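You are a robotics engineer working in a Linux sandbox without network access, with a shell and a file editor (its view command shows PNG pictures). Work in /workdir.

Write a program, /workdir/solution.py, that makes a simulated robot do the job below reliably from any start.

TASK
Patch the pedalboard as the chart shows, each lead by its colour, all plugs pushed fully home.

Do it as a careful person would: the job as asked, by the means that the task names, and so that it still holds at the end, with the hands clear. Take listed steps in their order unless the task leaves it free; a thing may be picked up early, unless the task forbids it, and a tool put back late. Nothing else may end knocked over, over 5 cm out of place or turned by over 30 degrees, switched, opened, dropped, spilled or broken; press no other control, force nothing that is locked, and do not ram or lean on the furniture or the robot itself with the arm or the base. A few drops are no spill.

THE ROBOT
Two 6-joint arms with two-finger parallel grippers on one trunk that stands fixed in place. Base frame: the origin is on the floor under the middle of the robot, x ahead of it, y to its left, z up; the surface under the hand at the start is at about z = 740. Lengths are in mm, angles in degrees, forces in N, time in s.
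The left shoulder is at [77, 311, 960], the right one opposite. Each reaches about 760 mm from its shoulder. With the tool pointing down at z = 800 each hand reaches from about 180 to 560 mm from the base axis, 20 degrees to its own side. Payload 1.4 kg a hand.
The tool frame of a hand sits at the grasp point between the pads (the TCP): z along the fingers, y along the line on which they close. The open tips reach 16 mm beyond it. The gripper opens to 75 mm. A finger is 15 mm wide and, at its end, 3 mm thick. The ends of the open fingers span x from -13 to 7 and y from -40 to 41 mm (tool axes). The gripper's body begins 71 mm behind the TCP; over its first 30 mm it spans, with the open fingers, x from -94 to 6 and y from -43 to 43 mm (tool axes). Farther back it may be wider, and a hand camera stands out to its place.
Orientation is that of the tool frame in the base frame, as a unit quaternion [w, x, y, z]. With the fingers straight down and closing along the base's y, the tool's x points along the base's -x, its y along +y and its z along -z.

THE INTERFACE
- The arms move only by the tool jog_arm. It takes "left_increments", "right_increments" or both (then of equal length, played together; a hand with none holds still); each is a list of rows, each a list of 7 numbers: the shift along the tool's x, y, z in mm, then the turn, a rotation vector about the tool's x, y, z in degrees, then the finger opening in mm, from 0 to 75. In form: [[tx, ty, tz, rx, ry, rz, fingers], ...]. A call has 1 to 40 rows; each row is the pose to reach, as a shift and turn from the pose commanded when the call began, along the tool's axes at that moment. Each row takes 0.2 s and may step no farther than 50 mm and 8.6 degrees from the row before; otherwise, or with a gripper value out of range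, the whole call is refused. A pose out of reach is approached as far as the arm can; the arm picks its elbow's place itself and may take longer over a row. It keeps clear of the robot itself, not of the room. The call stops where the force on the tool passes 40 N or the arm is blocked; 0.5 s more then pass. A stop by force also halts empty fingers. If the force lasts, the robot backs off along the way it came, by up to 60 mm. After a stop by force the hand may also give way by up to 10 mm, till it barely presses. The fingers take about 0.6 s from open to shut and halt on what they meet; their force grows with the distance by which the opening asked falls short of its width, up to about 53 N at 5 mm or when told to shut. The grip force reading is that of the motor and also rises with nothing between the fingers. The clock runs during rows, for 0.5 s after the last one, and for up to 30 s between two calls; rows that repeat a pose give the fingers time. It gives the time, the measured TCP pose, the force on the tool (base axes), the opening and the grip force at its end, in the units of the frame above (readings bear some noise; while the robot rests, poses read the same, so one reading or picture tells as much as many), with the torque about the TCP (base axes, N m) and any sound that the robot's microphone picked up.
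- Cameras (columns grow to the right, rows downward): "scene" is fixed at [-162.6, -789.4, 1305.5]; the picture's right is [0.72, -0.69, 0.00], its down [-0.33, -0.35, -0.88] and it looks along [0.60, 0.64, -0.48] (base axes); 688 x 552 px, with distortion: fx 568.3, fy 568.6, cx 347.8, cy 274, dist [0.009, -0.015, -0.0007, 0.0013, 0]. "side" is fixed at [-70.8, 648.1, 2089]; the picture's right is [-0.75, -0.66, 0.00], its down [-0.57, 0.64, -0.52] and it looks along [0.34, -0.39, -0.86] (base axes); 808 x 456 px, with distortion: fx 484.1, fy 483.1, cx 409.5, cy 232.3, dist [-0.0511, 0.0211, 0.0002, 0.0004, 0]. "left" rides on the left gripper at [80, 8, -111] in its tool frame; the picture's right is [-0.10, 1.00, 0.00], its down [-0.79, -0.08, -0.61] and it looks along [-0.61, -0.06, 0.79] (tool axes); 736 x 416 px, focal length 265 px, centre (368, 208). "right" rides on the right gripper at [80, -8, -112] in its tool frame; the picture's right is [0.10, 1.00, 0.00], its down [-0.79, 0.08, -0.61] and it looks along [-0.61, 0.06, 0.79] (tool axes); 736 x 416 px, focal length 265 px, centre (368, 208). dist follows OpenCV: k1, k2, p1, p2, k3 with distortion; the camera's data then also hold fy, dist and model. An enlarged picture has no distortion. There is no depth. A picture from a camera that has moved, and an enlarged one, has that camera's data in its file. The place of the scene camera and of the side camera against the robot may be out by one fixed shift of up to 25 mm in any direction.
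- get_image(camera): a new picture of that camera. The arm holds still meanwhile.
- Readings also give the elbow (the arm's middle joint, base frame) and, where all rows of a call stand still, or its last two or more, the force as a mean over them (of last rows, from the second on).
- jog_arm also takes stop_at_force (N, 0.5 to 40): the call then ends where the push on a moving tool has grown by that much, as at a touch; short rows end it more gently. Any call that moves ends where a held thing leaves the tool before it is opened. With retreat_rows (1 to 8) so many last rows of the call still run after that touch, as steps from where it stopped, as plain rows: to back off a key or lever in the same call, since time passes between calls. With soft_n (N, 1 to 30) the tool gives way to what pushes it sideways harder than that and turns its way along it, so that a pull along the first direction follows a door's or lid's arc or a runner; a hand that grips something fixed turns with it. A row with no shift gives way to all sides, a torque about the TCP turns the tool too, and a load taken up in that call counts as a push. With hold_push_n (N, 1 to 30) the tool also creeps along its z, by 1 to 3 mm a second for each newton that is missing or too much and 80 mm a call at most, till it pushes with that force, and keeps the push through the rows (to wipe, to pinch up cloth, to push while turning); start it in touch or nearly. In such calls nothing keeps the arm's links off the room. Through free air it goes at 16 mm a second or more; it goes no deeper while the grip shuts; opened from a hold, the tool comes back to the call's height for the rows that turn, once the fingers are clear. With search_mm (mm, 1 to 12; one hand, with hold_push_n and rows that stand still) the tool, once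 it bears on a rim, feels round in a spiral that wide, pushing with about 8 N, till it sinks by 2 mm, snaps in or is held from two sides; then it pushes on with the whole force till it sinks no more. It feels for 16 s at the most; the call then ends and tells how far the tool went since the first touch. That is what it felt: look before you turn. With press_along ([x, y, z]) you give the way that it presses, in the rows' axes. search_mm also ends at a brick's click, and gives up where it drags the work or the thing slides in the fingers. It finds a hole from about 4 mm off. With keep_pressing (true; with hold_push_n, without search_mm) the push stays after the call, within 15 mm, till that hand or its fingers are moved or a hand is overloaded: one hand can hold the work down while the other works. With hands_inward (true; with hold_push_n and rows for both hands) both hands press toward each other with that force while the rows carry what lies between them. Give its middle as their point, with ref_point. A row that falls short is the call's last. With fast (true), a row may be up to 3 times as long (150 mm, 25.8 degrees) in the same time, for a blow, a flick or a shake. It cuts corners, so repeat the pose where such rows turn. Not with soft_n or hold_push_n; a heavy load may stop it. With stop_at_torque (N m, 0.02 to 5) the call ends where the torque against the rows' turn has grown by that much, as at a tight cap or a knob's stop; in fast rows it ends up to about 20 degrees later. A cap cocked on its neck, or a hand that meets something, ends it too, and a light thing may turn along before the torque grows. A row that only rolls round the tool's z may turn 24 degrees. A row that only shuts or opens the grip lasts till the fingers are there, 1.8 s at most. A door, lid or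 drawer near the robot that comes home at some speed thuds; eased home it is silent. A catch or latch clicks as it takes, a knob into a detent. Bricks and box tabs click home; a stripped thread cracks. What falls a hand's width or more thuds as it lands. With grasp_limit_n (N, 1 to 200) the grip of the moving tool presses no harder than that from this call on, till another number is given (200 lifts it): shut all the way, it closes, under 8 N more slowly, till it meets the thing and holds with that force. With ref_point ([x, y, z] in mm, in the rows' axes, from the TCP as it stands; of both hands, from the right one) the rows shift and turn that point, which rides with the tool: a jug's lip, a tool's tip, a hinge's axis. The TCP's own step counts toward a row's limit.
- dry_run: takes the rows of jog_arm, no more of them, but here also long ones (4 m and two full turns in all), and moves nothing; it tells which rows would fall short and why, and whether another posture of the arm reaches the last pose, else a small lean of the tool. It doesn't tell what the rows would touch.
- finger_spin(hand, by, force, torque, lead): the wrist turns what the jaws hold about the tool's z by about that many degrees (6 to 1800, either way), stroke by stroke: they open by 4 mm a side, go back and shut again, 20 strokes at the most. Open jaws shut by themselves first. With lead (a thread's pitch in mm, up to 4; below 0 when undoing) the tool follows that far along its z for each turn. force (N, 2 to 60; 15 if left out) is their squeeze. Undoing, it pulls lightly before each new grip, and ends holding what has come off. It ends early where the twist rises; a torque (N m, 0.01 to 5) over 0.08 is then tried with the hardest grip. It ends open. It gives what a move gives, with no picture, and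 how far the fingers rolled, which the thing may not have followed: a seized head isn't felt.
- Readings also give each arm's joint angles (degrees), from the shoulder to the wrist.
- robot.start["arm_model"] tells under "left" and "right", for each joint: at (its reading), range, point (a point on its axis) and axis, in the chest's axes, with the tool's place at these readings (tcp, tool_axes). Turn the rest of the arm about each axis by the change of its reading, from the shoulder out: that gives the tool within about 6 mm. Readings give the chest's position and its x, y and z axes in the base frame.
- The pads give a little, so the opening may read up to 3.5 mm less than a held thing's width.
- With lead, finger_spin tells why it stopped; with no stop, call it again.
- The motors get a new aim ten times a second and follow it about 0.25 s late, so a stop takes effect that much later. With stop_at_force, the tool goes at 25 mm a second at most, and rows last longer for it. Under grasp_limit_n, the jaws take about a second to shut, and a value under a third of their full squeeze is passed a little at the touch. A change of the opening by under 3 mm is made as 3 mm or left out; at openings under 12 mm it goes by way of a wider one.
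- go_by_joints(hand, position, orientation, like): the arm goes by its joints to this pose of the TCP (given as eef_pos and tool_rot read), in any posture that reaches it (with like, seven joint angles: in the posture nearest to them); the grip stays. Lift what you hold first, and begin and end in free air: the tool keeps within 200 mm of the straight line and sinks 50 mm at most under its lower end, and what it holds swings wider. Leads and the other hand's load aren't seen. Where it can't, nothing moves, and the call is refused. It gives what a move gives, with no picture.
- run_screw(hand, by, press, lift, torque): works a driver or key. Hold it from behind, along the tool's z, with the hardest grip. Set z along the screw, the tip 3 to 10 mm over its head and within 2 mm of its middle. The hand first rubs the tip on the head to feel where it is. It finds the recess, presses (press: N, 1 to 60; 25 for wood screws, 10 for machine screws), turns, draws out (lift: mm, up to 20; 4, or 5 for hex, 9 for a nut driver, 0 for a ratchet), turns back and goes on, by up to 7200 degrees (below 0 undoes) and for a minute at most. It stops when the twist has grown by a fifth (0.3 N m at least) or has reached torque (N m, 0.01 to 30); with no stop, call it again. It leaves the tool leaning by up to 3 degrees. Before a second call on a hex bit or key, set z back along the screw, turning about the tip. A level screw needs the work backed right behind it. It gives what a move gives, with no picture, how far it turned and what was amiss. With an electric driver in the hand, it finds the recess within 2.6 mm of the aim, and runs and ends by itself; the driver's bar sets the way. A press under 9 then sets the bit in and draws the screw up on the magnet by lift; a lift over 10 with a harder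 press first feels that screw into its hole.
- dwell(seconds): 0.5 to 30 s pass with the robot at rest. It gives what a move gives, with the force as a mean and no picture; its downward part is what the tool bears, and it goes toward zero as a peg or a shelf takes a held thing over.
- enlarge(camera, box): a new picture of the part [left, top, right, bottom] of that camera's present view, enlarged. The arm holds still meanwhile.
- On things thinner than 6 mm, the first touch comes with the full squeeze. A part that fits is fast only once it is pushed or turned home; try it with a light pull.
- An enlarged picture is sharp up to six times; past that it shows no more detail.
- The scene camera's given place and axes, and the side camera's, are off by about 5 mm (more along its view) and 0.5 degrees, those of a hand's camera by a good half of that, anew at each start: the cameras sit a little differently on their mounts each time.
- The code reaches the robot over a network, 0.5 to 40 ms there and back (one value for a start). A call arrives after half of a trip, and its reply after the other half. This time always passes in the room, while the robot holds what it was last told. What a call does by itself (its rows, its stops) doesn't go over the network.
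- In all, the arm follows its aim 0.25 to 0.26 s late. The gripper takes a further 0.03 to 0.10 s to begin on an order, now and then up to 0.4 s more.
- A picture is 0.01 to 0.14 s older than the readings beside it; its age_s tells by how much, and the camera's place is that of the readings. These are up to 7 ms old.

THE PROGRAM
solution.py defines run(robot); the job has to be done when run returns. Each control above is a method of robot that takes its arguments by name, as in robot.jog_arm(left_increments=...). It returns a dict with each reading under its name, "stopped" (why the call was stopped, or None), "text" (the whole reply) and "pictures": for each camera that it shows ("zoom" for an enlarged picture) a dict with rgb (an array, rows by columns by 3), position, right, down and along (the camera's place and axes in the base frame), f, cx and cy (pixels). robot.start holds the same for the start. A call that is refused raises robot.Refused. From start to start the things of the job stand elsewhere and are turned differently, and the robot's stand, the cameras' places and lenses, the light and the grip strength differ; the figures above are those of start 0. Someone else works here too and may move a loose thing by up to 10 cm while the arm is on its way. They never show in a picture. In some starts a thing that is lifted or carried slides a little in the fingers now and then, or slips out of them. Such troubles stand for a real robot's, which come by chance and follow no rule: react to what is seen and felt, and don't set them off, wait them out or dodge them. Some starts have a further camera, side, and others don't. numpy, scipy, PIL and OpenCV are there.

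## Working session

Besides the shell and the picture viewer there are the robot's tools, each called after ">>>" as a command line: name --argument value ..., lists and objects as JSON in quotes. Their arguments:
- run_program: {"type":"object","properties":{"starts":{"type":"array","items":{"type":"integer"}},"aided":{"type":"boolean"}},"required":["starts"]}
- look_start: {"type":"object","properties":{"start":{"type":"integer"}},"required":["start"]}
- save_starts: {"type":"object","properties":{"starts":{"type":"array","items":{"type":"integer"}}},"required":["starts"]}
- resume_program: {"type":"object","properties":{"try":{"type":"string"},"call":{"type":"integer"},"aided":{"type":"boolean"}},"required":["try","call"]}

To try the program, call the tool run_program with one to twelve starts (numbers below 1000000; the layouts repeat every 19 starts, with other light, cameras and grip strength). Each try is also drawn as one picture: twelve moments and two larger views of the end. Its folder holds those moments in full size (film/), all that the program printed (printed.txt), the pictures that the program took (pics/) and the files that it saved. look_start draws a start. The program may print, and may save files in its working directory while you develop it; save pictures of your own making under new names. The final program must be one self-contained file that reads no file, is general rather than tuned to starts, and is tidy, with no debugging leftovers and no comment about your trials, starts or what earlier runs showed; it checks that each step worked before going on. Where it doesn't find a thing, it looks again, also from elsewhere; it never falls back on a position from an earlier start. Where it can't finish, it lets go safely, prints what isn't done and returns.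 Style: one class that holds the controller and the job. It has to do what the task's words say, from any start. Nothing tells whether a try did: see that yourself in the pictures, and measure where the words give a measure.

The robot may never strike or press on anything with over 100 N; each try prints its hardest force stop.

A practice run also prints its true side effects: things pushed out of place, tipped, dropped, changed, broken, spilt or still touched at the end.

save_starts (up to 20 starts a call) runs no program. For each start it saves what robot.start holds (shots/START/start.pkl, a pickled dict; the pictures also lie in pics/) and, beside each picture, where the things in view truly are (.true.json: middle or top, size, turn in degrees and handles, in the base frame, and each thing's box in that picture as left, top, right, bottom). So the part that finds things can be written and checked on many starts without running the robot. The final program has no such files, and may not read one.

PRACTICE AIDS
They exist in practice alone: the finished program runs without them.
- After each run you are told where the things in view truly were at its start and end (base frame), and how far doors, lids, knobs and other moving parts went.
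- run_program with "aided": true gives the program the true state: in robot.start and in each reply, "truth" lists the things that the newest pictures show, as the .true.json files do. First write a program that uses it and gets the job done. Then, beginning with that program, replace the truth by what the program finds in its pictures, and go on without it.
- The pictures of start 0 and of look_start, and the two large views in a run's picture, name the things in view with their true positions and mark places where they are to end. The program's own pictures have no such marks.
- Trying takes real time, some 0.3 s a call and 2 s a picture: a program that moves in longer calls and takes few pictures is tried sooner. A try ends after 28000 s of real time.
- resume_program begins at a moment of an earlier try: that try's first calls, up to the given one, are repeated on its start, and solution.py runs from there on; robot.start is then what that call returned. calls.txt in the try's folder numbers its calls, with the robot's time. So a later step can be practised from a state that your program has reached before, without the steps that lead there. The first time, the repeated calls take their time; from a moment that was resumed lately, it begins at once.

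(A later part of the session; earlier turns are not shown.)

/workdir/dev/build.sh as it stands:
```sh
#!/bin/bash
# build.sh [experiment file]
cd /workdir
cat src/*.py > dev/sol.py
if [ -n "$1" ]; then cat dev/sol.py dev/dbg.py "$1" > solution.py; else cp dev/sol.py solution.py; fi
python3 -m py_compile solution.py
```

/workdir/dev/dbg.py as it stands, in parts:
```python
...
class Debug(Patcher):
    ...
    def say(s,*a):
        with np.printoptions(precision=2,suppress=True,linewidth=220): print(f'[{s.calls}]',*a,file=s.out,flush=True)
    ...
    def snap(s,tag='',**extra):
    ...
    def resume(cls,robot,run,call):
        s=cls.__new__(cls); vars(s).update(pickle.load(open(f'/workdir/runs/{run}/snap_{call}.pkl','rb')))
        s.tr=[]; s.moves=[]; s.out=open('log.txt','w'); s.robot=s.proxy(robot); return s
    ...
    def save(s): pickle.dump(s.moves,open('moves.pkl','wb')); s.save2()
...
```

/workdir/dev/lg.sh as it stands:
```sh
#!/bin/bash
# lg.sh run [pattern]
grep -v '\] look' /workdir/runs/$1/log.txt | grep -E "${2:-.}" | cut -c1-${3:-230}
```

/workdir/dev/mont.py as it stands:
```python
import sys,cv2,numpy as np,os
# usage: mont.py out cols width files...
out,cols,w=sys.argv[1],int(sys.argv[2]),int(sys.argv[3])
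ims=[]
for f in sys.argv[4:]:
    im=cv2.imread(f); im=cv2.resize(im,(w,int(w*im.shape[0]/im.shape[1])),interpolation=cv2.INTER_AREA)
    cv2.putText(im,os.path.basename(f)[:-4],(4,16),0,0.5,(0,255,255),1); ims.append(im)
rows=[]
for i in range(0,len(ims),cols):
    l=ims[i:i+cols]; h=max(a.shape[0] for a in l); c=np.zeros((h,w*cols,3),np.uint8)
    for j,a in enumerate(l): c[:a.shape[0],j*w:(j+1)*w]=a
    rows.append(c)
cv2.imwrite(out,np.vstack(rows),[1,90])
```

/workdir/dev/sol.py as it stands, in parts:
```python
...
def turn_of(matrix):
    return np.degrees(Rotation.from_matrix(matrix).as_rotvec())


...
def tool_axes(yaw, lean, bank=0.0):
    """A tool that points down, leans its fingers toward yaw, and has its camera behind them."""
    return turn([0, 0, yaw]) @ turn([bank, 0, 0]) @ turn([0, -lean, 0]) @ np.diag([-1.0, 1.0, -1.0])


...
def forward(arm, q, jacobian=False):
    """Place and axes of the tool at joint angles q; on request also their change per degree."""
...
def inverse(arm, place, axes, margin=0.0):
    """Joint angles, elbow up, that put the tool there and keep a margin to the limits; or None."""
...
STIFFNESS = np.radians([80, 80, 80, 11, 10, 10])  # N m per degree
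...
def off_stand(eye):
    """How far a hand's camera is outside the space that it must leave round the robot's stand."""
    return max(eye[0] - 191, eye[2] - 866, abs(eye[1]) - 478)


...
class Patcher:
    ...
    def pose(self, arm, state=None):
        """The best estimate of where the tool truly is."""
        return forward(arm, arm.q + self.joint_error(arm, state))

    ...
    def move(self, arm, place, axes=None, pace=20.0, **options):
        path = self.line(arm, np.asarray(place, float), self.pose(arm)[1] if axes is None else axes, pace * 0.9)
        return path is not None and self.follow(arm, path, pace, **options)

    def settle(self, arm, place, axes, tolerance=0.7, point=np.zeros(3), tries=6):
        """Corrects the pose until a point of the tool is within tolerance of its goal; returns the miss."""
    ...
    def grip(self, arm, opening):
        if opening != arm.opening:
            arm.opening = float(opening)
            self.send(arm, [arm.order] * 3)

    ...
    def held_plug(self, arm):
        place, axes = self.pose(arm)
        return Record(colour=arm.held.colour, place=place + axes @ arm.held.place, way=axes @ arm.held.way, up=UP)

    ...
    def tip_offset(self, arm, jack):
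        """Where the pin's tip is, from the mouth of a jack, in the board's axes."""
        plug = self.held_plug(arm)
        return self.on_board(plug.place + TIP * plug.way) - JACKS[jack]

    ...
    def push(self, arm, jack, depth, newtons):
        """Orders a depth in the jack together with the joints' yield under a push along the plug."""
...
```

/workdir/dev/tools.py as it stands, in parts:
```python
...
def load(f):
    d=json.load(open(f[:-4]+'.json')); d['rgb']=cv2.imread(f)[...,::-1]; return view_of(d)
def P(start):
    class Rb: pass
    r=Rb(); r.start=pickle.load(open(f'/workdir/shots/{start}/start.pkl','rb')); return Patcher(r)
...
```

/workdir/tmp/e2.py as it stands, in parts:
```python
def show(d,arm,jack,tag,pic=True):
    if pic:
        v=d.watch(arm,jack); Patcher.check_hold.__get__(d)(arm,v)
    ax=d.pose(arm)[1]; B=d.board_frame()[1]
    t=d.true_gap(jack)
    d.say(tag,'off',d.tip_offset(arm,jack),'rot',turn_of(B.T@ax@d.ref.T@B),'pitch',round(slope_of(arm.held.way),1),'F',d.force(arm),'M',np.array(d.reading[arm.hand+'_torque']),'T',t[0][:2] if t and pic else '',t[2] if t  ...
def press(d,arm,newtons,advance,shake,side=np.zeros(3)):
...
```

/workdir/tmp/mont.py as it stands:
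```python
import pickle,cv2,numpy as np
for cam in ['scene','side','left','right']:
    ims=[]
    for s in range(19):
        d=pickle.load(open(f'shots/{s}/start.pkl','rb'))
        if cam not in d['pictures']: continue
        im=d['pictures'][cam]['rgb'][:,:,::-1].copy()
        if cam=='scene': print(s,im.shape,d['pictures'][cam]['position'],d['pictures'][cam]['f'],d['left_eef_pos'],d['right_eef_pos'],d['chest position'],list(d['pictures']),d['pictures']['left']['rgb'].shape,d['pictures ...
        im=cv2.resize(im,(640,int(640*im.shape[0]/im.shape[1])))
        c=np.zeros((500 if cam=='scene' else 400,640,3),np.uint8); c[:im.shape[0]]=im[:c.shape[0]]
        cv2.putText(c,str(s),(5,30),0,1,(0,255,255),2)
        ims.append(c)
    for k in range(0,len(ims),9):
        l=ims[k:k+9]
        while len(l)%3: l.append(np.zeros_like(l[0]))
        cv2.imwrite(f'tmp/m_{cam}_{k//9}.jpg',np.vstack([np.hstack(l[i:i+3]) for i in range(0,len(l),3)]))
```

```bash
cd /workdir; dev/lg.sh 017_start14 'off|fric' 300 | sed 's/array//g'
```

```text
[79] friction [0.43 1.41 0.9  0.74 0.73 0.61] lead [-0.19 -1.41 -0.25  0.72  0.73  0.42]
[81] depth=0 off [-2.63  1.32 -1.63] rot [ 0.15  0.39 -0.08] pitch 23.1 F [-5.6  6.2  0.1] M [-0.01 -0.09  0.08] T [517.0, 47.0] [(([-36.2,   1.1,  -1. ]), 89, 92.0)] []
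[83] depth=3 off [ 2.33  0.07 -0.49] rot [-0.12  0.27 -0.12] pitch 23.1 F [-7.7  6.6  1. ] M [-0.07 -0.09  0.06] T [517.0, 47.0] [(([-31.2,  -0.1,   0. ]), 89, 92.0)] []
[85] depth=6 off [ 6.19  0.69 -0.44] rot [-0.14  0.32 -0.2 ] pitch 23.1 F [-7.6  6.1  0.2] M [ 0.   -0.05  0.07] T [517.0, 47.0] [(([-28.2,  -0.2,   1. ]), 89, 92.0)] []
[87] n=0 off [ 6.58 -0.01  0.47] rot [-0.09  0.23 -0.32] pitch 23.1 F [ 0.2 -0.9 -0.7] M [0.04 0.02 0.03] T [517.0, 47.0] [(([-27.2,  -0.2,   1. ]), 89, 92.0)] []
[89] n=0 off [ 6.45 -0.56  0.36] rot [-0.11  0.2  -0.46] pitch 23.2 F [ 0.4 -0.9 -1. ] M [-0.01 -0.02 -0.02] T [517.0, 47.0] [(([-27.2,  -0.2,   0. ]), 89, 92.0)] []
[91] n=2 off [7.8  0.77 0.85] rot [ 0.06 -0.27 -0.24] pitch 23.8 F [-0.2 -2.6  0.3] M [0.   0.05 0.  ] T [517.0, 47.0] [(([-24.2,  -0.3,   0. ]), 90, 92.0)] []
[93] n=2 off [9.2  0.94 0.59] rot [ 0.1  -0.37 -0.28] pitch 23.5 F [-0.9 -1.4 -1.1] M [ 0.01  0.13 -0.04] T [517.0, 47.0] [(([-24.2,  -0.3,   0. ]), 90, 92.0)] []
[95] n=4 off [11.19  1.57  0.84] rot [ 0.2  -0.61 -0.29] pitch 23.4 F [-2.5 -1.1 -1.3] M [0.03 0.11 0.01] T [517.0, 47.0] [(([-23.2,   0.7,   0. ]), 90, 92.0)] []
[97] n=4 off [11.85  1.59  0.6 ] rot [ 0.25 -0.62 -0.36] pitch 23.2 F [-5.5  3.2 -0.9] M [-0.06  0.07 -0.02] T [518.0, 47.0] [(([-24.2,   0.7,   0. ]), 90, 92.0)] []
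[99] n=4 off [12.09  1.57  0.6 ] rot [ 0.29 -0.63 -0.44] pitch 23.2 F [-4.8  0.9 -1.7] M [-0.11  0.06  0.01] T [518.0, 47.0] [(([-23.2,   0.7,   0. ]), 90, 92.0)] []
[101] n=6 off [13.75  1.99  0.93] rot [ 0.39 -0.83 -0.38] pitch 23.2 F [-5.8  2.4 -1.3] M [ 0.09  0.14 -0.02] T [518.0, 47.0] [(([-23.2,   0.7,   0. ]), 90, 92.0)] []
[103] n=6 off [18.67  1.87  0.99] rot [ 0.06 -1.41  0.01] pitch 23.9 F [-3.6 -0.7 -2.3] M [-0.04  0.23 -0.08] T [518.0, 47.0] [(([-17.2,   0.5,   0. ]), 90, 92.0)] []
[105] n=6 off [19.31  2.26  0.81] rot [ 0.08 -1.55  0.01] pitch 24.1 F [-9.7  3.3 -2.2] M [-0.09  0.09  0.02] T [518.0, 47.0] [(([-17.2,   0.5,   0. ]), 90, 92.0)] []
[107] n=8 off [20.38  2.64  1.07] rot [ 0.1  -1.69  0.03] pitch 24.2 F [-10.3   3.1  -1.7] M [-0.02  0.16 -0.07] T [518.0, 47.0] [(([-16.2,   0.4,   0. ]), 90, 92.0)] []
[109] n=8 off [20.8   2.68  1.12] rot [ 0.18 -1.79 -0.03] pitch 24.2 F [-7.8  0.4 -1.5] M [ 0.    0.2  -0.07] T [518.0, 47.0] [(([-16.2,   0.4,   0. ]), 90, 92.0)] []
[111] n=8 off [20.93  2.73  1.03] rot [ 0.2  -1.72 -0.21] pitch 24.2 F [-6.1 -1.5 -1.5] M [-0.01  0.17 -0.06] T [518.0, 47.0] [(([-16.2,   0.4,   0. ]), 90, 92.0)] []
[113] n=10 off [21.95  3.17  1.52] rot [ 0.32 -1.93 -0.28] pitch 24.3 F [-10.6   0.7  -2.7] M [-0.03  0.23 -0.07] T [519.0, 47.0] [(([-16.2,   0.4,   0. ]), 90, 92.0)] []
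[115] n=10 off [22.17  3.25  1.41] rot [ 0.35 -1.95 -0.34] pitch 24.4 F [-9.1 -0.5 -2. ] M [-0.02  0.27 -0.02] T [519.0, 47.0] [(([-16.2,   0.4,   0. ]), 90, 92.0)] []
[117] n=10 off [22.75  3.25  1.47] rot [ 0.3  -2.01 -0.32] pitch 24.3 F [-9.9 -0.2 -1.4] M [ 0.01  0.24 -0.03] T [519.0, 47.0] [(([-16.2,   0.4,   0. ]), 90, 92.0)] []
[119] n=12 off [23.73  3.84  1.9 ] rot [ 0.26 -2.18 -0.18] pitch 24.6 F [-11.9   0.8  -1.8] M [-0.01  0.19  0.03] T [519.0, 47.0] [(([-15.2,   0.4,   0. ]), 90, 92.0)] []
[121] n=12 off [23.9   3.86  1.76] rot [ 0.26 -2.19 -0.16] pitch 24.7 F [-15.4   3.5  -2.2] M [-0.08  0.18 -0.02] T [519.0, 48.0] [(([-15.2,  -0.6,   0. ]), 90, 92.0)] []
[123] n=12 off [24.07  3.93  1.71] rot [ 0.22 -2.2  -0.11] pitch 24.9 F [-13.    2.5  -1.7] M [-0.04  0.21 -0.07] T [520.0, 48.0] [(([-16.2,  -0.6,   0. ]), 90, 92.0)] []
```

```bash
cd /workdir; dev/lg.sh 014_start14 'push n=(8|1[0-9])|TRUE|gap gap' 400 | grep -A2 'push n' | grep -v '^--' | sed 's/array//g; s/lateral.*//; s/gap gap=[^ ]* //' | paste - - - | cut -c1-260; ls runs/012*; grep -n "n=\|TRUE" runs/012*/printed.txt | head -30 | cut -c1-250
```

```text
[147] push n=8 depth=12.33	[149] slid=3.78 off=[19.59  4.26  3.54] F=[-17.3   7.4   2.3] jack=5 	[149]    TRUE ([518.0, 47.0, 789.0], -88.0, [(([-16.2,   0.4,   0. ]), 89, 92.0)])
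[149] push n=10 depth=19.59	[151] slid=4.63 off=[21.11  4.84  3.75] F=[-19.8   6.5   1.3] jack=5 	[151]    TRUE ([518.0, 47.0, 789.0], -88.0, [(([-16.2,   0.4,   1. ]), 89, 92.0)])
[151] push n=12 depth=21.11	[153] slid=5.48 off=[22.15  5.33  4.12] F=[-22.6   6.    1.5] jack=5 	[153]    TRUE ([518.0, 47.0, 789.0], -88.0, [(([-16.2,   0.4,   1. ]), 89, 92.0)])
[153] push n=14 depth=22.15	[155] slid=6.11 off=[23.05  5.56  4.79] F=[-24.2   7.6   1.6] jack=5 	[155]    TRUE ([518.0, 47.0, 789.0], -88.0, [(([-16.2,   0.4,   1. ]), 89, 92.0)])
[155] push n=16 depth=23.05	[157] slid=7.25 off=[24.16  5.86  5.35] F=[-28.    7.5   0.7] jack=5 	[157]    TRUE ([518.0, 47.0, 789.0], -88.0, [(([-15.2,   0.4,   1. ]), 89, 92.0)])
[310] push n=8 depth=10.28	[312] slid=1.5 off=[11.92  2.65  3.29] F=[-19.    2.1   4.4] jack=1 	[312]    TRUE ([519.0, 47.0, 789.0], -88.0, [(([-23.2,   0.8,   1. ]), 87, 92.0)])
[312] push n=10 depth=11.92	[314] slid=1.23 off=[18.2   3.01  4.04] F=[-21.3   2.    3. ] jack=1 	[314]    TRUE ([519.0, 47.0, 789.0], -88.0, [(([-16.2,   0.5,   0. ]), 89, 92.0)])
[314] push n=12 depth=18.2	[316] slid=1.91 off=[18.67  3.2   4.5 ] F=[-22.8   1.4   2.3] jack=1 	[316]    TRUE ([519.0, 47.0, 789.0], -88.0, [(([-16.2,   0.5,   1. ]), 89, 92.0)])
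[316] push n=14 depth=18.67	[318] slid=2.51 off=[19.37  3.32  5.31] F=[-23.8   0.1   1.6] jack=1 	[318]    TRUE ([519.0, 47.0, 789.0], -88.0, [(([-16.2,   0.5,   1. ]), 89, 92.0)])
[318] push n=16 depth=19.37	[320] slid=7.32 off=[25.74  4.58  6.54] F=[-24.3   2.    0.3] jack=1 	[320]    TRUE ([522.0, 48.0, 789.0], -89.0, [(([-15.5,  -0.8,   0. ]), 89, 92.0)])
[941] push n=8 depth=12.66	[943] slid=3.01 off=[18.5   2.93  4.03] F=[-17.    2.5   1.1] jack=3 	[943]    TRUE ([523.0, 48.0, 789.0], -88.0, [(([-16.7,   0.5,   1. ]), 89, 91.0)])
[943] push n=10 depth=18.5	[945] slid=3.46 off=[19.16  3.34  4.59] F=[-19.8   3.4   1. ] jack=3 	[945]    TRUE ([523.0, 48.0, 789.0], -89.0, [(([-17.2,  -0.7,   1. ]), 89, 91.0)])
[945] push n=12 depth=19.16	[947] slid=4.27 off=[19.53  3.72  5.01] F=[-23.    3.3  -0.2] jack=3 	[947]    TRUE ([523.0, 48.0, 789.0], -89.0, [(([-16.2,  -0.8,   1. ]), 89, 91.0)])
[947] push n=14 depth=19.53	[949] slid=5.26 off=[20.5   3.71  5.55] F=[-25.4   3.6   1.5] jack=3 	[949]    TRUE ([524.0, 48.0, 789.0], -89.0, [(([-17.2,  -0.7,   1. ]), 89, 91.0)])
[949] push n=16 depth=20.5	[951] slid=6.23 off=[22.    4.32  6.72] F=[-27.9   3.6   0.4] jack=3 	[951]    TRUE ([524.0, 48.0, 789.0], -89.0, [(([-16.2,  -0.8,   0. ]), 89, 91.0)])
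[1053] push n=8 depth=13.1	[1055] slid=3.18 off=[19.66  3.5   3.95] F=[-18.2   9.1   1.1] jack=6 	[1055]    TRUE ([524.0, 48.0, 789.0], -88.0, [(([-17.3,   0.4,   0. ]), 89, 90.0)])
[1055] push n=10 depth=19.66	[1057] slid=4.13 off=[20.94  3.98  4.3 ] F=[-22.6  10.1   2. ] jack=6 	[1057]    TRUE ([524.0, 48.0, 789.0], -88.0, [(([-17.3,   0.4,   0. ]), 89, 90.0)])
[1057] push n=12 depth=20.94	[1059] slid=4.91 off=[22.22  4.5   4.89] F=[-24.1   8.    1.8] jack=6 	[1059]    TRUE ([524.0, 48.0, 789.0], -88.0, [(([-16.3,   0.4,   0. ]), 89, 90.0)])
[1059] push n=14 depth=22.22	[1066]    TRUE ([524.0, 48.0, 789.0], -88.0, [(([-17.3,   0.4,   0. ]), 90, 91.0)])	[1194]    TRUE ([524.0, 48.0, 789.0], -88.0, [(([-42.7,   2.5,  -4. ]), 87, 92.0)])
[1237] push n=8 depth=10.87	[1239] slid=2.42 off=[11.56  1.61  4.88] F=[-17.2   1.    2.4] jack=0 	[1239]    TRUE ([525.0, 48.0, 789.0], -88.0, [(([-21.8,  -0.2,   2. ]), 87, 92.0)])
[1239] push n=10 depth=11.56	[1241] slid=2.25 off=[12.05  2.16  5.09] F=[-19.4   1.1   2.8] jack=0 	[1241]    TRUE ([525.0, 48.0, 789.0], -88.0, [(([-21.8,  -0.2,   2. ]), 87, 92.0)])
[1241] push n=12 depth=12.05	[1243] slid=2.86 off=[12.49  2.09  5.58] F=[-22.2   1.    2.2] jack=0 	[1243]    TRUE ([525.0, 48.0, 789.0], -88.0, [(([-21.8,   0.8,   2. ]), 87, 92.0)])
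[1243] push n=14 depth=12.49	[1245] slid=3.32 off=[13.    2.39  6.15] F=[-24.5   0.4   2.5] jack=0 	[1245]    TRUE ([525.0, 48.0, 789.0], -89.0, [(([-24.8,  -0.6,   2. ]), 87, 92.0)])
[1245] push n=16 depth=13.0	[1358]    TRUE ([546.0, 52.0, 789.0], -93.0, [(([-43.5,  -0. ,  -2. ]), 89, 86.0)])	
calls.txt
film
film.png
log.txt
moves.pkl
pics
printed.txt
solution.py
trace.pkl
```

```bash
cd /workdir; cat tmp/ex.py > tmp/e2.py; cat >> tmp/e2.py <<'E'
def run(robot):
    d=Debug.resume(robot,'015_start14',79); arm=d.arms['left']; jack=5; d.ref=d.pose(arm)[1]
    try:
        for depth in (0,3,6):
            d.push(arm,jack,depth,0)
        for n in (0,3,6,7,8):
            press(d,arm,n,1.5,(1.2,0.7)); show(d,arm,jack,f'n={n}')
        for n in range(10,34,2):
            if not press(d,arm,n,0.5,()): d.say('stopped'); break
            show(d,arm,jack,f'n={n}')
            if d.tip_offset(arm,jack)[0]>50: break
    finally: d.save()
E
dev/build.sh tmp/e2.py
```

```text
(no output)
```

>>> resume_program --try "015_start14" --call 79 --aided true

```text
start 14: the program ran to its end; ended at 133 s after 20 calls; force stops 0; side effects: pb blue lead a is still touched; picture: runs/018_start14/film.png
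truly, at the start (base frame, mm): red pedal lead middle [547.0, 594.0, 743.0]; red patch plug middle [437.0, 606.0, 747.0], turned -85.0 degrees; red patch plug middle [440.0, 564.0, 747.0], turned -85.0 degrees; yellow pedal lead middle [653.0, -281.0, 743.0]; yellow patch plug middle [544.0, -305.0, 747.0], turned -67.0 degrees; yellow patch plug middle [561.0, -343.0, 747.0], turned -67.0 degrees; green pedal lead middle [492.0, -426.0, 743.0]; green patch plug middle [394.0, -479.0, 747.0], turned -50.0 degrees; green patch plug middle [421.0, -512.0, 747.0], turned -51.0 degrees; blue pedal lead middle [536.0, 495.0, 743.0]; blue patch plug middle [425.0, 500.0, 747.0], turned -81.0 degrees; blue patch plug middle [431.0, 458.0, 747.0], turned -81.0 degrees; pedalboard middle [517.0, 47.0, 789.0], turned -88.0 degrees; patching work board middle [502.0, 47.0, 751.0], turned -88.0 degrees
truly, at the end (base frame, mm): red pedal lead middle [547.0, 594.0, 743.0]; red patch plug middle [437.0, 606.0, 747.0], turned -85.0 degrees; red patch plug middle [440.0, 564.0, 747.0], turned -85.0 degrees; yellow pedal lead middle [653.0, -281.0, 743.0]; yellow patch plug middle [544.0, -305.0, 747.0], turned -67.0 degrees; yellow patch plug middle [561.0, -343.0, 747.0], turned -67.0 degrees; green pedal lead middle [492.0, -426.0, 743.0]; green patch plug middle [394.0, -479.0, 747.0], turned -50.0 degrees; green patch plug middle [421.0, -512.0, 747.0], turned -51.0 degrees; blue pedal lead middle [322.0, 7.0, 756.0]; blue patch plug middle [451.0, -25.0, 787.0], turned 93.0 degrees; blue patch plug middle [358.0, 141.0, 747.0], turned 151.0 degrees; pedalboard middle [518.0, 47.0, 789.0], turned -88.0 degrees; patching work board middle [503.0, 47.0, 751.0], turned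 -88.0 degrees; patch chart middle [848.0, 85.0, 873.0], turned -88.0 degrees
```

```bash
cd /workdir; dev/lg.sh 018_start14 'off|stop' 300 | sed 's/array//g'
```

```text
[84] n=0 off [5.78 0.11 0.2 ] rot [-0.04  0.09 -0.21] pitch 23.0 F [ 0.8 -0.3 -0.6] M [-0.01  0.01  0.02] T [517.0, 47.0] [(([-28.2,  -0.2,   0. ]), 89, 92.0)] []
[86] n=3 off [10.47  0.97  0.57] rot [ 0.01 -0.9  -0.09] pitch 23.2 F [-3.   0.6 -2.5] M [-0.04  0.02  0.03] T [517.0, 47.0] [(([-24.2,  -0.3,   0. ]), 90, 92.0)] []
[88] n=6 off [13.09  2.18  0.88] rot [ 0.23 -1.32  0.01] pitch 23.1 F [-6.8  1.5 -1. ] M [-0.04  0.1   0.01] T [517.0, 47.0] [(([-22.2,   0.6,   0. ]), 90, 92.0)] []
[90] n=7 off [18.69  1.96  1.26] rot [-0.42 -2.17  0.47] pitch 24.4 F [-6.2  0.5 -3.2] M [ 0.03  0.23 -0.08] T [518.0, 47.0] [(([-17.2,   0.5,   0. ]), 90, 92.0)] []
[92] n=8 off [20.32  2.5   1.2 ] rot [-0.4  -2.38  0.45] pitch 24.6 F [-5.9 -1.  -1.9] M [ 0.06  0.23 -0.07] T [518.0, 47.0] [(([-16.2,   0.4,   0. ]), 90, 92.0)] []
[94] n=10 off [20.73  3.18  1.92] rot [-0.34 -2.56  0.55] pitch 24.7 F [-6.2 -2.1 -0.5] M [ 0.05  0.28 -0.04] T [518.0, 47.0] [(([-16.2,   0.4,   0. ]), 90, 92.0)] []
[96] n=12 off [22.02  3.94  2.11] rot [-0.35 -2.71  0.7 ] pitch 24.7 F [-9.3 -2.3 -1.3] M [ 0.01  0.39 -0.12] T [518.0, 47.0] [(([-16.2,   0.4,   0. ]), 90, 92.0)] []
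[98] n=14 off [22.85  4.2   2.23] rot [-0.38 -2.85  0.79] pitch 25.0 F [-14.    1.1  -1.4] M [ 0.05  0.38 -0.04] T [518.0, 47.0] [(([-16.2,   0.4,   0. ]), 90, 92.0)] []
[99] stop text=stopped in row 2 (left hand): the arm was blocked; the commanded pose is now the measured one
[99] stopped
```

```bash
cd /workdir; ls runs/012*; tail -40 runs/012*/log.txt | cut -c1-330; python3 - <<'E'
import sys; sys.path.insert(0,'dev')
from tools import *
import __main__
for run in ('018_start14','014_start14'):
    mv=pickle.load(open(f'runs/{run}/moves.pkl','rb'))
    arm=P(14).arms['left']
    for m in mv:
        if not m['ok'] or (run[2]=='8') or (m['call'] in (154,156,317,319,1058,948,950,1244)):
            arm=P(14).arms[m['hand']]
            a,A=forward(arm,m['order']); b,B=forward(arm,m['q'])
            print(run,m['call'],m['ok'],m['order']-m['q'],a-b,turn_of(A@B.T),m['F'])
E
```

```text
calls.txt
film
film.png
log.txt
moves.pkl
pics
printed.txt
solution.py
trace.pkl
[77] look hand=left
[77] hold place=[-6.07 -0.26 19.15] way=[-0.88 -0.01  0.48] pitch=28.64 share=0.73 sd=[0.56 0.07 0.82 0.29 0.43]
[77] aim gap=28 off=[-30.9    1.89  -3.69]
[79] settle tries=1 miss=[ 0.61 -0.45 -0.64] spin=[-0.13 -0.26  0.24]
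[80] look hand=left
[80] board step=[ 0.22  0.18 -0.01 -0.07  1.63 -0.5 ] agree=94 sought=171 sd=[0.06 0.14 0.11 0.25 0.15 0.12]
[81] look hand=left
[81] hold place=[-6.58 -0.35 19.94] way=[-0.88 -0.01  0.48] pitch=28.49 share=0.76 sd=[0.49 0.07 0.72 0.27 0.41]
[81] aim gap=12 off=[-11.85   1.77  -0.15]
[83] settle tries=1 miss=[ 0.09  0.53 -0.07] spin=[0.05 0.03 0.14]
[84] look hand=left
[84] board step=[-0.16 -0.09  0.02  0.22 -0.69  0.11] agree=39 sought=94 sd=[0.08 0.14 0.14 0.34 0.14 0.16]
[85] look hand=left
[85] hold place=[-6.7  -0.38 20.16] way=[-0.88 -0.01  0.48] pitch=28.44 share=0.71 sd=[0.48 0.07 0.71 0.28 0.42]
[85] aim gap=3 off=[-2.89 -0.59 -0.03]
[90] settle tries=5 miss=[ 0.25  0.24 -0.22] spin=[0.09 0.05 0.05]
[90] aimed [-2.75 -0.24  0.22] [ 1. -0.  0.] F [-1.9  2.9  0.4] [-0.19  0.31 -0.11 -0.8  -0.   -0.34] []
[91] look hand=left
[92] -2 [ 2.29 -1.98  0.27] [ 1. -0. -0.] F [-6.   5.6  0.5] [-0.46  1.31 -0.89  0.77 -0.66 -0.59] []
[93] -6 [ 3.8   0.06 -0.19] [ 1.  0. -0.] F [-6.8  6.4  0.4] [-0.6   1.57 -1.36  0.78  0.58 -0.82] []
[94] -12 [11.    0.15  0.39] [ 1.  0. -0.] F [-6.9  6.6  0.9] [-0.61  1.45 -0.98  0.3  -0.58 -0.92] []
[95] -20 [11.69  0.45 -0.23] [ 1.   -0.01 -0.02] F [-10.5   7.4   1.9] [-0.92  1.84 -1.15 -1.66 -0.12 -0.72] []
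[96] push4 [14.45  0.01  1.05] [1. 0. 0.] F [ 3.3 -6.   0.1] [-0.34 -1.69  0.35 -4.06  3.3   0.61] []
[97] push8 [21.11  2.18 -0.  ] [1.   0.   0.01] F [-14.3   5.5   0.2] [-2.23  0.89 -2.55 -5.88  5.12 -0.33] []
[98] push12 [25.19  2.86 -0.01] [1. 0. 0.] F [-20.    8.1   1.8] [ -3.55   0.57  -3.05 -10.35   7.44  -0.62] []
[99] push16 [37.16  4.37  0.61] [1.   0.02 0.02] F [-21.2   5.9  -1. ] [ -3.88  -0.02  -3.65 -13.67   9.88  -0.59] []
[100] stop text=stopped in row 4 (left hand): the arm was blocked; the commanded pose is now the measured one
[100] push20 [34.67  2.12  0.1 ] [1.   0.01 0.01] F [ 0.6 -1.1  0.7] [0. 0. 0. 0. 0. 0.] []
[101] stop text=stopped in row 15 (left hand): the arm was blocked; the commanded pose is now the measured one
[101] push24 [71.83 -6.15 21.11] [0.99 0.07 0.15] F [ 0.6 -2.7 -4.1] [0. 0. 0. 0. 0. 0.] []
[102] stop text=stopped in row 15 (left hand): the arm was blocked; the commanded pose is now the measured one
[102] push28 [80.76 -7.1  21.5 ] [0.98 0.09 0.19] F [ 0.5 -2.3 -4.4] [0. 0. 0. 0. 0. 0.] []
[103] look hand=left
[104] look hand=left
[104] hold place=[-3.09 -0.38 14.9 ] way=[-0.86 -0.02  0.51] pitch=30.9 share=0.36 sd=[0.7  0.08 1.04 0.4  0.57]
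[105] pushed [([507.0, -35.0, 789.0], 9.0, 88), ([338.0, 126.0, 747.0], 94.0, 90)]
[106] relax [ 79.26 -10.02   1.28] [1.   0.03 0.  ] F [-9.7  3.3 -0.1] [-1.15  1.92 -1.73  2.17  0.81 -3.71] []
[109] look hand=left
[110] look hand=left
[111] done [([507.0, -35.0, 787.0], 9.0, 90), ([338.0, 126.0, 747.0], 94.0, 90)]
018_start14 80 True [-0.54  1.66 -1.38  0.72 -0.66 -0.66] [ 2.26  1.89 -7.54] [ 0.56  1.14 -0.26] [-5.3  5.8  0.2]
018_start14 81 True [-0.49  1.58 -1.42  0.93 -0.34 -0.67] [ 2.33  2.62 -6.84] [ 0.83  0.99 -0.23] [-6.9  6.9  0.6]
018_start14 82 True [-0.45  1.61 -1.43  0.82 -0.1  -0.67] [ 2.83  2.62 -6.89] [ 0.93  0.76 -0.19] [-7.1  6.1  0.6]
018_start14 83 True [-0.2   0.16 -0.15  0.02 -0.12  0.06] [ 1.15  0.65 -0.62] [-0.08  0.1   0.21] [ 0.8 -0.3 -0.6]
018_start14 85 True [-0.68 -0.15 -1.05 -1.4   1.29  0.16] [15.19 -1.75  8.41] [-1.07 -2.69  1.27] [-3.   0.6 -2.5]
018_start14 87 True [-1.44 -0.42 -1.31 -4.99  3.94  0.07] [36.47 -2.18 17.86] [-2.17 -7.33  3.03] [-6.8  1.5 -1. ]
018_start14 89 True [-1.44 -0.42 -1.59 -4.98  4.86 -0.14] [39.18 -0.46 20.48] [-1.63 -8.11  3.32] [-6.2  0.5 -3.2]
018_start14 91 True [-1.94 -0.54 -1.73 -6.78  5.6   0.08] [49.22 -0.67 25.58] [ -2.66 -10.03   4.41] [-5.9 -1.  -1.9]
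018_start14 93 True [-2.42 -0.71 -1.92 -8.81  6.97 -0.02] [60.95  0.06 32.64] [ -3.35 -12.58   5.53] [-6.2 -2.1 -0.5]
018_start14 95 True [ -2.83  -0.96  -2.2  -10.53   8.45  -0.01] [71.8   1.26 40.84] [ -3.92 -15.09   6.76] [-9.3 -2.3 -1.3]
018_start14 97 True [ -3.37  -1.11  -2.56 -12.35   9.86  -0.  ] [83.45  3.27 49.22] [ -4.57 -17.6    8.16] [-14.    1.1  -1.4]
018_start14 99 False [ -4.16  -1.37  -2.92 -14.25  11.93   0.12] [97.99  8.2  59.14] [ -5.05 -20.6   10.26] [ 0.4 -1.6  0.3]
014_start14 154 True [ -4.3    1.13  -3.41 -12.11   8.58  -1.15] [88.85 10.31 24.28] [ -2.72 -16.09   6.54] [-24.2   7.6   1.6]
014_start14 156 True [ -4.74   0.88  -3.6  -14.27  10.    -1.08] [102.01  12.18  29.52] [ -3.09 -19.01   7.51] [-28.    7.5   0.7]
014_start14 317 True [ -1.95   0.28  -4.77 -16.57   4.06  -0.93] [100.49  -4.38  39.57] [ -2.68 -21.16   2.79] [-23.8   0.1   1.6]
014_start14 319 True [ -1.97  -0.22  -4.73 -18.66   4.2   -0.71] [109.62  -5.03  43.72] [ -3.1  -23.68   2.98] [-24.3   2.    0.3]
014_start14 948 True [ -3.21   0.55  -3.75 -14.45   6.55  -0.96] [93.09  3.11 19.57] [ -2.43 -18.55   4.  ] [-25.4   3.6   1.5]
014_start14 950 True [ -3.54   0.11  -3.64 -17.14   7.21  -1.03] [105.58   3.9   21.86] [ -2.92 -21.59   4.27] [-27.9   3.6   0.4]
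014_start14 1058 True [-4.37  2.07 -3.94 -8.77  8.21 -0.76] [79.4  17.19 11.38] [ -1.53 -13.04   6.36] [-24.1   8.    1.8]
014_start14 1244 True [ -1.39   0.51  -4.52 -17.35   2.91  -0.59] [101.76  -1.1   25.76] [ -1.37 -21.48   1.69] [-24.5   0.4   2.5]
```

```bash
cd /workdir; cat > tmp/lean.py <<'E'
import sys; sys.path.insert(0,'dev')
from tools import *
p=P(14); arm=p.arms['left']
print(arm.limits.T, arm.points, arm.axes, arm.tcp, sep='\n')
for bx in (422,470,530):
  for y in (300,150,0,-100,-200):
    row=[]
    for lean in (24,35,45,52,58,64):
        axes=tool_axes(0,lean); plug=np.array([bx-54-18-12,y,787.]); place=plug-axes@np.array([2,0,10.])
        q=inverse(arm,place,axes)
        if q is None: row.append('      --       '); continue
        jac=forward(arm,q,True)[2]; f=np.array([20.,0,0])
        load=(np.degrees(jac[:3]).T@f+jac[3:].T@np.cross(plug-place,f))/1000/STIFFNESS
        a=forward(arm,q+load); o=q+load
        room=np.minimum(o-arm.limits[:,0],arm.limits[:,1]-o).min()
        cam=place+axes@arm.eye
        row.append(f'{np.linalg.norm(a[0]-place):4.0f} r{room:4.0f} s{min(off_stand(cam),99):4.0f}')
    print(bx,y,' | '.join(row))
print([round((tool_axes(0,l)@(arm.eye-[2,0,10]))[2]+47) for l in (24,35,45,52,58,64)])
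E
python3 tmp/lean.py; python3 -c "
import pickle;d=pickle.load(open('/workdir/tmp/layouts.pkl','rb'));print(type(d), d[0] if isinstance(d,list) else list(d.items())[0])" | cut -c1-1500
```

```text
[[-148.  -88.    2.  -88.    2. -118.]
 [ 173.  118.  175.   88.  178.  118.]]
[[  60.26  299.89  919.  ]
 [  78.05  290.79  959.9 ]
 [ 112.15  273.47 1221.1 ]
 [ 336.7   159.28 1232.1 ]
 [ 372.09  141.27 1158.2 ]
 [ 337.1   159.18 1122.8 ]]
[[ 0.    0.   -1.  ]
 [ 0.45  0.89  0.  ]
 [ 0.45  0.89  0.  ]
 [ 0.45  0.89  0.  ]
 [ 0.89 -0.45  0.  ]
 [-0.   -0.    1.  ]]
[293.5 159.9 991.6]
422 300  173 r  36 s  27 |  168 r  24 s  14 |  158 r  14 s   7 |  146 r   7 s   4 |       --        |       --       
422 150  152 r  46 s  27 |  140 r  35 s  14 |  124 r  26 s   7 |  109 r  21 s   4 |   94 r  17 s   3 |   78 r  12 s   4
422 0  130 r  54 s  27 |  117 r  45 s  14 |  101 r  37 s   7 |   89 r  32 s   4 |   79 r  28 s   3 |   68 r  24 s   4
422 -100  130 r  51 s  27 |  119 r  41 s  14 |  106 r  33 s   7 |   97 r  28 s   4 |   88 r  23 s   3 |   80 r  19 s   4
422 -200       --        |  132 r  30 s  14 |  122 r  31 s   7 |  114 r  25 s   4 |  107 r  21 s   3 |  100 r  17 s   4
470 300  173 r  47 s  75 |  169 r  35 s  62 |  159 r  25 s  55 |  148 r  18 s  52 |  135 r   5 s  51 |  118 r -13 s  52
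470 150  158 r  56 s  75 |  149 r  45 s  62 |  134 r  35 s  55 |  121 r  29 s  52 |  108 r  25 s  51 |   93 r  12 s  52
470 0  138 r  57 s  75 |  126 r  49 s  62 |  112 r  42 s  55 |   99 r  37 s  52 |   88 r  34 s  51 |   77 r  31 s  52
470 -100  136 r  53 s  75 |  126 r  44 s  62 |  113 r  36 s  55 |  103 r  32 s  52 |   94 r  28 s  51 |   85 r  24 s  52
470 -200       --        |       --        |  126 r  33 s  55 |  118 r  28 s  52 |  111 r  24 s  51 |  103 r  20 s  52
530 300  172 r  62 s  99 |  169 r  49 s  99 |  160 r  39 s  99 |  150 r  27 s  99 |  139 r  14 s  99 |  124 r   1 s  99
530 150  161 r  71 s  99 |  155 r  58 s  99 |  143 r  48 s  99 |  132 r  38 s  99 |  120 r  27 s  99 |  107 r  16 s  99
530 0  145 r  60 s  99 |  136 r  53 s  99 |  123 r  47 s  99 |  111 r  43 s  99 |  101 r  40 s  99 |   89 r  38 s  99
530 -100  141 r  37 s  99 |  134 r  48 s  99 |  122 r  41 s  99 |  112 r  36 s  99 |  103 r  33 s  99 |   93 r  30 s  99
530 -200       --        |       --        |       --        |  123 r  23 s  99 |  116 r  28 s  99 |  108 r  25 s  99
[126, 102, 78, 61, 46, 31]
<class 'dict'> (0, [{'name': 'red pedal lead', 'centre': [406.0, 579.0, 749.0], 'corners': [[465.0, 563.0, 743.0], [467.0, 593.0, 750.0], [339.0, 583.0, 746.0], [332.0, 566.0, 747.0]], 'top_z': 755.0, 'box': [427, 136, 463, 211]}, {'name': 'red patch plug', 'centre': [305.0, 590.0, 749.0], 'size': [14.0, 14.0, 70.0], 'yaw': 77.0, 'tilt': 93, 'foot_top_z': [738.0, 759.0], 'box': [445, 84, 465, 139]}, {'name': 'red patch plug', 'centre': [299.0, 556.0, 747.0], 'size': [14.0, 14.0, 70.0], 'yaw': 107.0, 'tilt': 89, 'foot_top_z': [738.0, 756.0], 'box': [420, 85, 440, 137]}, {'name': 'yellow pedal lead', 'centre': [434.0, -488.0, 743.0], 'corners': [[482.0, -525.0, 742.0], [493.0, -479.0, 742.0],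 [367.0, -450.0, 747.0], [357.0, -491.0, 747.0]], 'top_z': 747.0}, {'name': 'yellow patch plug', 'centre': [333.0, -442.0, 747.0], 'size': [14.0, 14.0, 70.0], 'yaw': -104.0, 'tilt': 90, 'foot_top_z': [740.0, 754.0]}, {'name': 'yellow patch plug', 'centre': [323.0, -482.0, 747.0], 'size': [14.0, 14.0, 70.0], 'yaw': -104.0, 'tilt': 90, 'foot_top_z': [740.0, 754.0]}, {'name': 'green pedal lead', 'centre': [519.0, -590.0, 743.0], 'corners': [[560.0, -627.0, 742.0], [579.0, -582.0, 742.0], [453.0, -551.0, 747.0], [442.0, -591.0, 747.0]], 'top_z': 747.0}, {'name': 'green patch plug', 'centre': [419.0, -541.0, 747.0], 'size': [14.0, 14.0, 70.0], 'yaw': -105.0, 'tilt': 90, 'foot_top_z': [740.0, 754.0]}, {'name': 'green patch plug', 'centre': [408.0, -582.0, 747.0], 'size': [14.0, 14.0, 70.0], 'yaw'
```

```bash
cd /workdir; cat tmp/ex.py > tmp/e2.py; cat >> tmp/e2.py <<'E'
def run(robot):
    d=Debug.resume(robot,'015_start14',79); arm=d.arms['left']; jack=5; d.ref=d.pose(arm)[1]
    try:
        for depth in (0,3,6):
            d.push(arm,jack,depth,0)
        for n in (0,3,6,7,8,0):
            press(d,arm,n,1.5*(n>0),(1.2,0.7)); show(d,arm,jack,f'n={n}')
        plug=d.held_plug(arm); d.grip(arm,24)
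        place,axes=d.pose(arm); new=tool_axes(d.state[-1],58); hold=np.array([1,0,9.])
        spot=plug.place-6*plug.way
        d.say(d.move(arm,spot-new@hold,new,pace=8)); d.settle(arm,spot-new@hold,new,0.5)
        d.grip(arm,0); place,axes=d.pose(arm); d.ref=axes
        arm.held.place=(plug.place-place)@axes; arm.held.way=plug.way@axes
        show(d,arm,jack,'regrip'); d.snap('regrip')
        for n in range(8,34,2):
            if not press(d,arm,n,0.5,(0.7,)): d.say('stopped'); break
            show(d,arm,jack,f'n={n}')
            if d.tip_offset(arm,jack)[0]>55: break
    finally: d.save()
E
dev/build.sh tmp/e2.py
```

```text
(no output)
```

>>> resume_program --try "015_start14" --call 79 --aided true

```text
start 14: the program ran to its end; ended at 163 s after 44 calls; force stops 0; side effects: pb blue lead a is still touched; picture: runs/019_start14/film.png
truly, at the start (base frame, mm): red pedal lead middle [547.0, 594.0, 743.0]; red patch plug middle [437.0, 606.0, 747.0], turned -85.0 degrees; red patch plug middle [440.0, 564.0, 747.0], turned -85.0 degrees; yellow pedal lead middle [653.0, -281.0, 743.0]; yellow patch plug middle [544.0, -305.0, 747.0], turned -67.0 degrees; yellow patch plug middle [561.0, -343.0, 747.0], turned -67.0 degrees; green pedal lead middle [492.0, -426.0, 743.0]; green patch plug middle [394.0, -479.0, 747.0], turned -50.0 degrees; green patch plug middle [421.0, -512.0, 747.0], turned -51.0 degrees; blue pedal lead middle [536.0, 495.0, 743.0]; blue patch plug middle [425.0, 500.0, 747.0], turned -81.0 degrees; blue patch plug middle [431.0, 458.0, 747.0], turned -81.0 degrees; pedalboard middle [517.0, 47.0, 789.0], turned -88.0 degrees; patching work board middle [502.0, 47.0, 751.0], turned -88.0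 degrees
truly, at the end (base frame, mm): red pedal lead middle [547.0, 594.0, 743.0]; red patch plug middle [437.0, 606.0, 747.0], turned -85.0 degrees; red patch plug middle [440.0, 564.0, 747.0], turned -85.0 degrees; yellow pedal lead middle [653.0, -281.0, 743.0]; yellow patch plug middle [544.0, -305.0, 747.0], turned -67.0 degrees; yellow patch plug middle [561.0, -343.0, 747.0], turned -67.0 degrees; green pedal lead middle [492.0, -426.0, 743.0]; green patch plug middle [394.0, -479.0, 747.0], turned -50.0 degrees; green patch plug middle [421.0, -512.0, 747.0], turned -51.0 degrees; blue pedal lead middle [357.0, 0.0, 759.0]; blue patch plug middle [494.0, -14.0, 788.0], turned 96.0 degrees; blue patch plug middle [358.0, 139.0, 747.0], turned 165.0 degrees; pedalboard middle [545.0, 62.0, 789.0], turned -84.0 degrees; patching work board middle [530.0, 60.0, 751.0], turned -84.0 degrees; patch chart middle [848.0, 85.0, 873.0], turned -88.0 degrees
```

```bash
cd /workdir; dev/lg.sh 019_start14 'off|stop|SNAP|settle' 300 | sed 's/array//g'
```

```text
[84] n=0 off [5.74 0.11 0.32] rot [-0.22 -0.01 -0.03] pitch 23.1 F [ 0.8 -1.6  0. ] M [0.04 0.05 0.02] T [517.0, 47.0] [(([-28.2,  -0.2,   0. ]), 89, 92.0)] []
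[86] n=3 off [9.98 1.11 0.26] rot [-0.02 -0.8   0.23] pitch 23.1 F [-3.1  0.2 -2.4] M [-0.02  0.02 -0.01] T [517.0, 47.0] [(([-24.2,  -0.3,   0. ]), 90, 92.0)] []
[88] n=6 off [12.97  2.32  0.75] rot [ 0.26 -1.25  0.36] pitch 23.2 F [-5.  -0.9 -0.4] M [-0.02  0.13  0.  ] T [517.0, 47.0] [(([-22.2,  -0.4,   0. ]), 90, 92.0)] []
[90] n=7 off [18.6   2.18  0.81] rot [-0.07 -2.36  0.79] pitch 24.3 F [-5.2 -2.6 -0.8] M [ 0.02  0.2  -0.02] T [518.0, 47.0] [(([-18.2,  -0.5,   0. ]), 90, 93.0)] []
[92] n=8 off [20.12  2.91  1.08] rot [-0.02 -2.62  0.87] pitch 24.4 F [-6.5 -0.5 -0.7] M [ 0.    0.19 -0.04] T [518.0, 47.0] [(([-16.2,  -0.6,   0. ]), 90, 93.0)] []
[94] n=0 off [18.16  1.53  0.49] rot [-0.06 -2.35  0.55] pitch 24.7 F [-2.   1.1 -0.7] M [-0.02  0.05 -0.05] T [518.0, 47.0] [(([-17.2,  -0.5,   0. ]), 90, 93.0)] []
[102] settle tries=6 miss=[ 0.32 -0.34  0.64] spin=[-0.15 -0.01 -0.17]
[104] regrip off [18.16  1.53  0.49] rot [0. 0. 0.] pitch 57.1 F [ 1.1 -1.8  0.3] M [0.11 0.01 0.  ] T [518.0, 47.0] [(([-17.2,   0.5,   0. ]), 91, 92.0)] []
[104] SNAP regrip {}
[106] n=8 off [20.24  3.72  1.29] rot [-0.06 -0.14  0.38] pitch 57.1 F [-4.6 -1.2 -0.2] M [0.08 0.17 0.  ] T [518.0, 47.0] [(([-17.2,   0.5,   0. ]), 91, 92.0)] []
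[108] n=10 off [21.27  4.6   1.72] rot [-0.07 -0.23  0.56] pitch 57.1 F [-8.7 -0.2 -0.5] M [0.01 0.1  0.06] T [518.0, 47.0] [(([-17.2,   0.5,   0. ]), 91, 92.0)] []
[110] n=12 off [21.95  5.31  1.91] rot [-0.11 -0.28  0.67] pitch 57.1 F [-9.7 -0.6 -1.7] M [0.06 0.14 0.  ] T [518.0, 47.0] [(([-16.2,   0.4,   0. ]), 91, 92.0)] []
[112] n=14 off [22.88  5.98  2.02] rot [-0.19 -0.33  0.81] pitch 57.1 F [-12.3  -0.5  -1.5] M [0.11 0.19 0.01] T [518.0, 47.0] [(([-16.2,   0.4,   0. ]), 90, 92.0)] []
[114] n=16 off [24.09  6.61  2.47] rot [-0.32 -0.4   0.96] pitch 57.1 F [-13.7  -1.   -0.9] M [ 0.14  0.2  -0.05] T [518.0, 47.0] [(([-15.2,   0.4,   0. ]), 90, 92.0)] []
[116] n=18 off [25.07  7.64  2.28] rot [-0.34 -0.45  1.12] pitch 57.1 F [-15.3  -0.2  -1.7] M [0.14 0.22 0.01] T [518.0, 47.0] [(([-14.2,   0.3,   0. ]), 90, 92.0)] []
[118] n=20 off [26.07  8.24  2.54] rot [-0.46 -0.51  1.25] pitch 57.1 F [-16.6  -1.4  -0.7] M [0.14 0.27 0.02] T [519.0, 47.0] [(([-15.2,   0.4,   0. ]), 90, 92.0)] []
[120] n=22 off [35.46  9.11  5.36] rot [-2.55 -1.2   2.02] pitch 57.1 F [-13.3   0.5  -4. ] M [ 0.16  0.37 -0.1 ] T [519.0, 48.0] [(([-5.2, -1. ,  0. ]), 90, 92.0)] []
[122] n=24 off [48.74 11.23  8.39] rot [-5.61 -1.87  2.98] pitch 57.1 F [-14.2   0.2  -5.8] M [-0.04  0.35 -0.13] T [529.0, 51.0] [(([-4.7, -0.1,  2. ]), 89, 93.0)] []
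[123] stop text=stopped in row 6 (left hand): the arm was blocked; the commanded pose is now the measured one
[123] stopped
```

```bash
cd /workdir; python3 - <<'E'
import sys; sys.path.insert(0,'dev')
from tools import *
for run in ('019_start14',):
    mv=pickle.load(open(f'runs/{run}/moves.pkl','rb'))
    arm=P(14).arms['left']
    for m in mv[-7:]:
            a,A=forward(arm,m['order']); b,B=forward(arm,m['q'])
            print(run,m['call'],m['ok'],m['order']-m['q'],a-b,turn_of(A@B.T),m['F'],m['t'],m['q'])
    print(mv[-1]['text'])
E
ls runs/019_start14/pics | tail -8; ls runs/019_start14/film; python3 dev/mont.py tmp/m.jpg 2 736 runs/015_start14/pics/00[3-9]*left.png runs/019_start14/pics/$(ls runs/019_start14/pics | grep png | tail -2 | head -1) $(ls runs/019_start14/film/* | tail -2)
```

```text
019_start14 111 True [-3.3  -0.95 -2.16 -7.36  6.32 -0.05] [46.17 10.3  44.15] [-5.71 -9.65  8.09] [-12.3  -0.5  -1.5] 151.0 [ 53.87  39.81 111.44 -15.58 135.81  38.49]
019_start14 113 True [-3.75 -1.06 -2.44 -8.54  7.21 -0.04] [52.06 12.54 50.7 ] [ -6.58 -11.05   9.28] [-13.7  -1.   -0.9] 152.9 [ 53.71  39.81 111.41 -15.69 135.8   38.5 ]
019_start14 115 True [-4.23 -1.27 -2.78 -9.56  8.02 -0.02] [58.04 14.97 57.97] [ -7.5  -12.4   10.48] [-15.3  -0.2  -1.7] 154.8 [ 53.56  39.87 111.42 -15.89 135.83  38.49]
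019_start14 117 True [ -4.71  -1.36  -3.1  -10.67   8.91  -0.01] [63.75 17.95 64.5 ] [ -8.32 -13.75  11.75] [-16.6  -1.4  -0.7] 156.7 [ 53.42  39.87 111.43 -16.08 135.81  38.49]
019_start14 119 True [-4.17 -1.81 -3.37 -9.86 10.63 -0.19] [61.32 20.77 70.5 ] [ -7.35 -14.39  12.71] [-13.3   0.5  -4. ] 158.7 [ 52.27  40.18 111.4  -18.2  134.91  38.7 ]
019_start14 121 True [ -3.99  -1.99  -3.81 -10.31  11.77  -0.3 ] [62.56 23.57 78.22] [ -7.51 -15.42  13.78] [-14.2   0.2  -5.8] 160.6 [ 50.47  40.51 111.43 -21.08 133.41  39.1 ]
019_start14 123 False [ -4.16  -3.19  -3.7  -11.55  12.23  -0.29] [65.41 27.6  93.45] [ -8.85 -17.04  14.72] [ 1.4 -1.9 -3.1] 163.0 [ 48.38  41.85 110.9  -24.1  131.92  39.6 ]
t: 163.0
left_eef_pos: [466.0, -21.2, 804.6]
left_tool_rot: [0.515, -0.09, 0.851, -0.05]
left_contact_force: [1.4, -1.9, -3.1]
left_torque: [-0.04, -0.35, 0.08]
left_gripper_width: 13.0
left_grip_force: 52.3
left_joint angles: [48.4, 41.9, 0.0, 110.9, -24.1, 131.9, 39.6]
left_elbow: [189.9, 152.9, 1157.1]
right_eef_pos: [290.1, -493.3, 975.7]
right_tool_rot: [0.105, 0.176, 0.979, -0.013]
right_contact_force: [0.4, 0.3, 0.0]
right_torque: [-0.02, -0.02, 0.03]
right_gripper_width: 75.0
right_grip_force: 0.2
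right_joint angles: [-39.9, 4.9, 0.0, 99.6, 64.4, 85.3, -19.0]
right_elbow: [93.1, -326.9, 1222.9]
left joints allow a turn about the tool's z of: [160.0, -80.0]
chest position: [0.1, -0.1, 959.9]
chest axes: [[1.0, 0.0, -0.0001], [0.0, 1.0, 0.0], [0.0001, 0.0, 1.0]]
stops so far: 1
stopped in row 6 (left hand): the arm was blocked; the commanded pose is now the measured one
140_zoom.json
140_zoom.png
142_zoom.json
142_zoom.png
144_zoom.json
144_zoom.png
146_zoom.json
146_zoom.png
00_112s.png
01_121s.png
02_121s.png
03_129s.png
04_136s.png
05_136s.png
06_145s.png
07_145s.png
08_153s.png
09_163s.png
10_163s.png
11_163s.png
```

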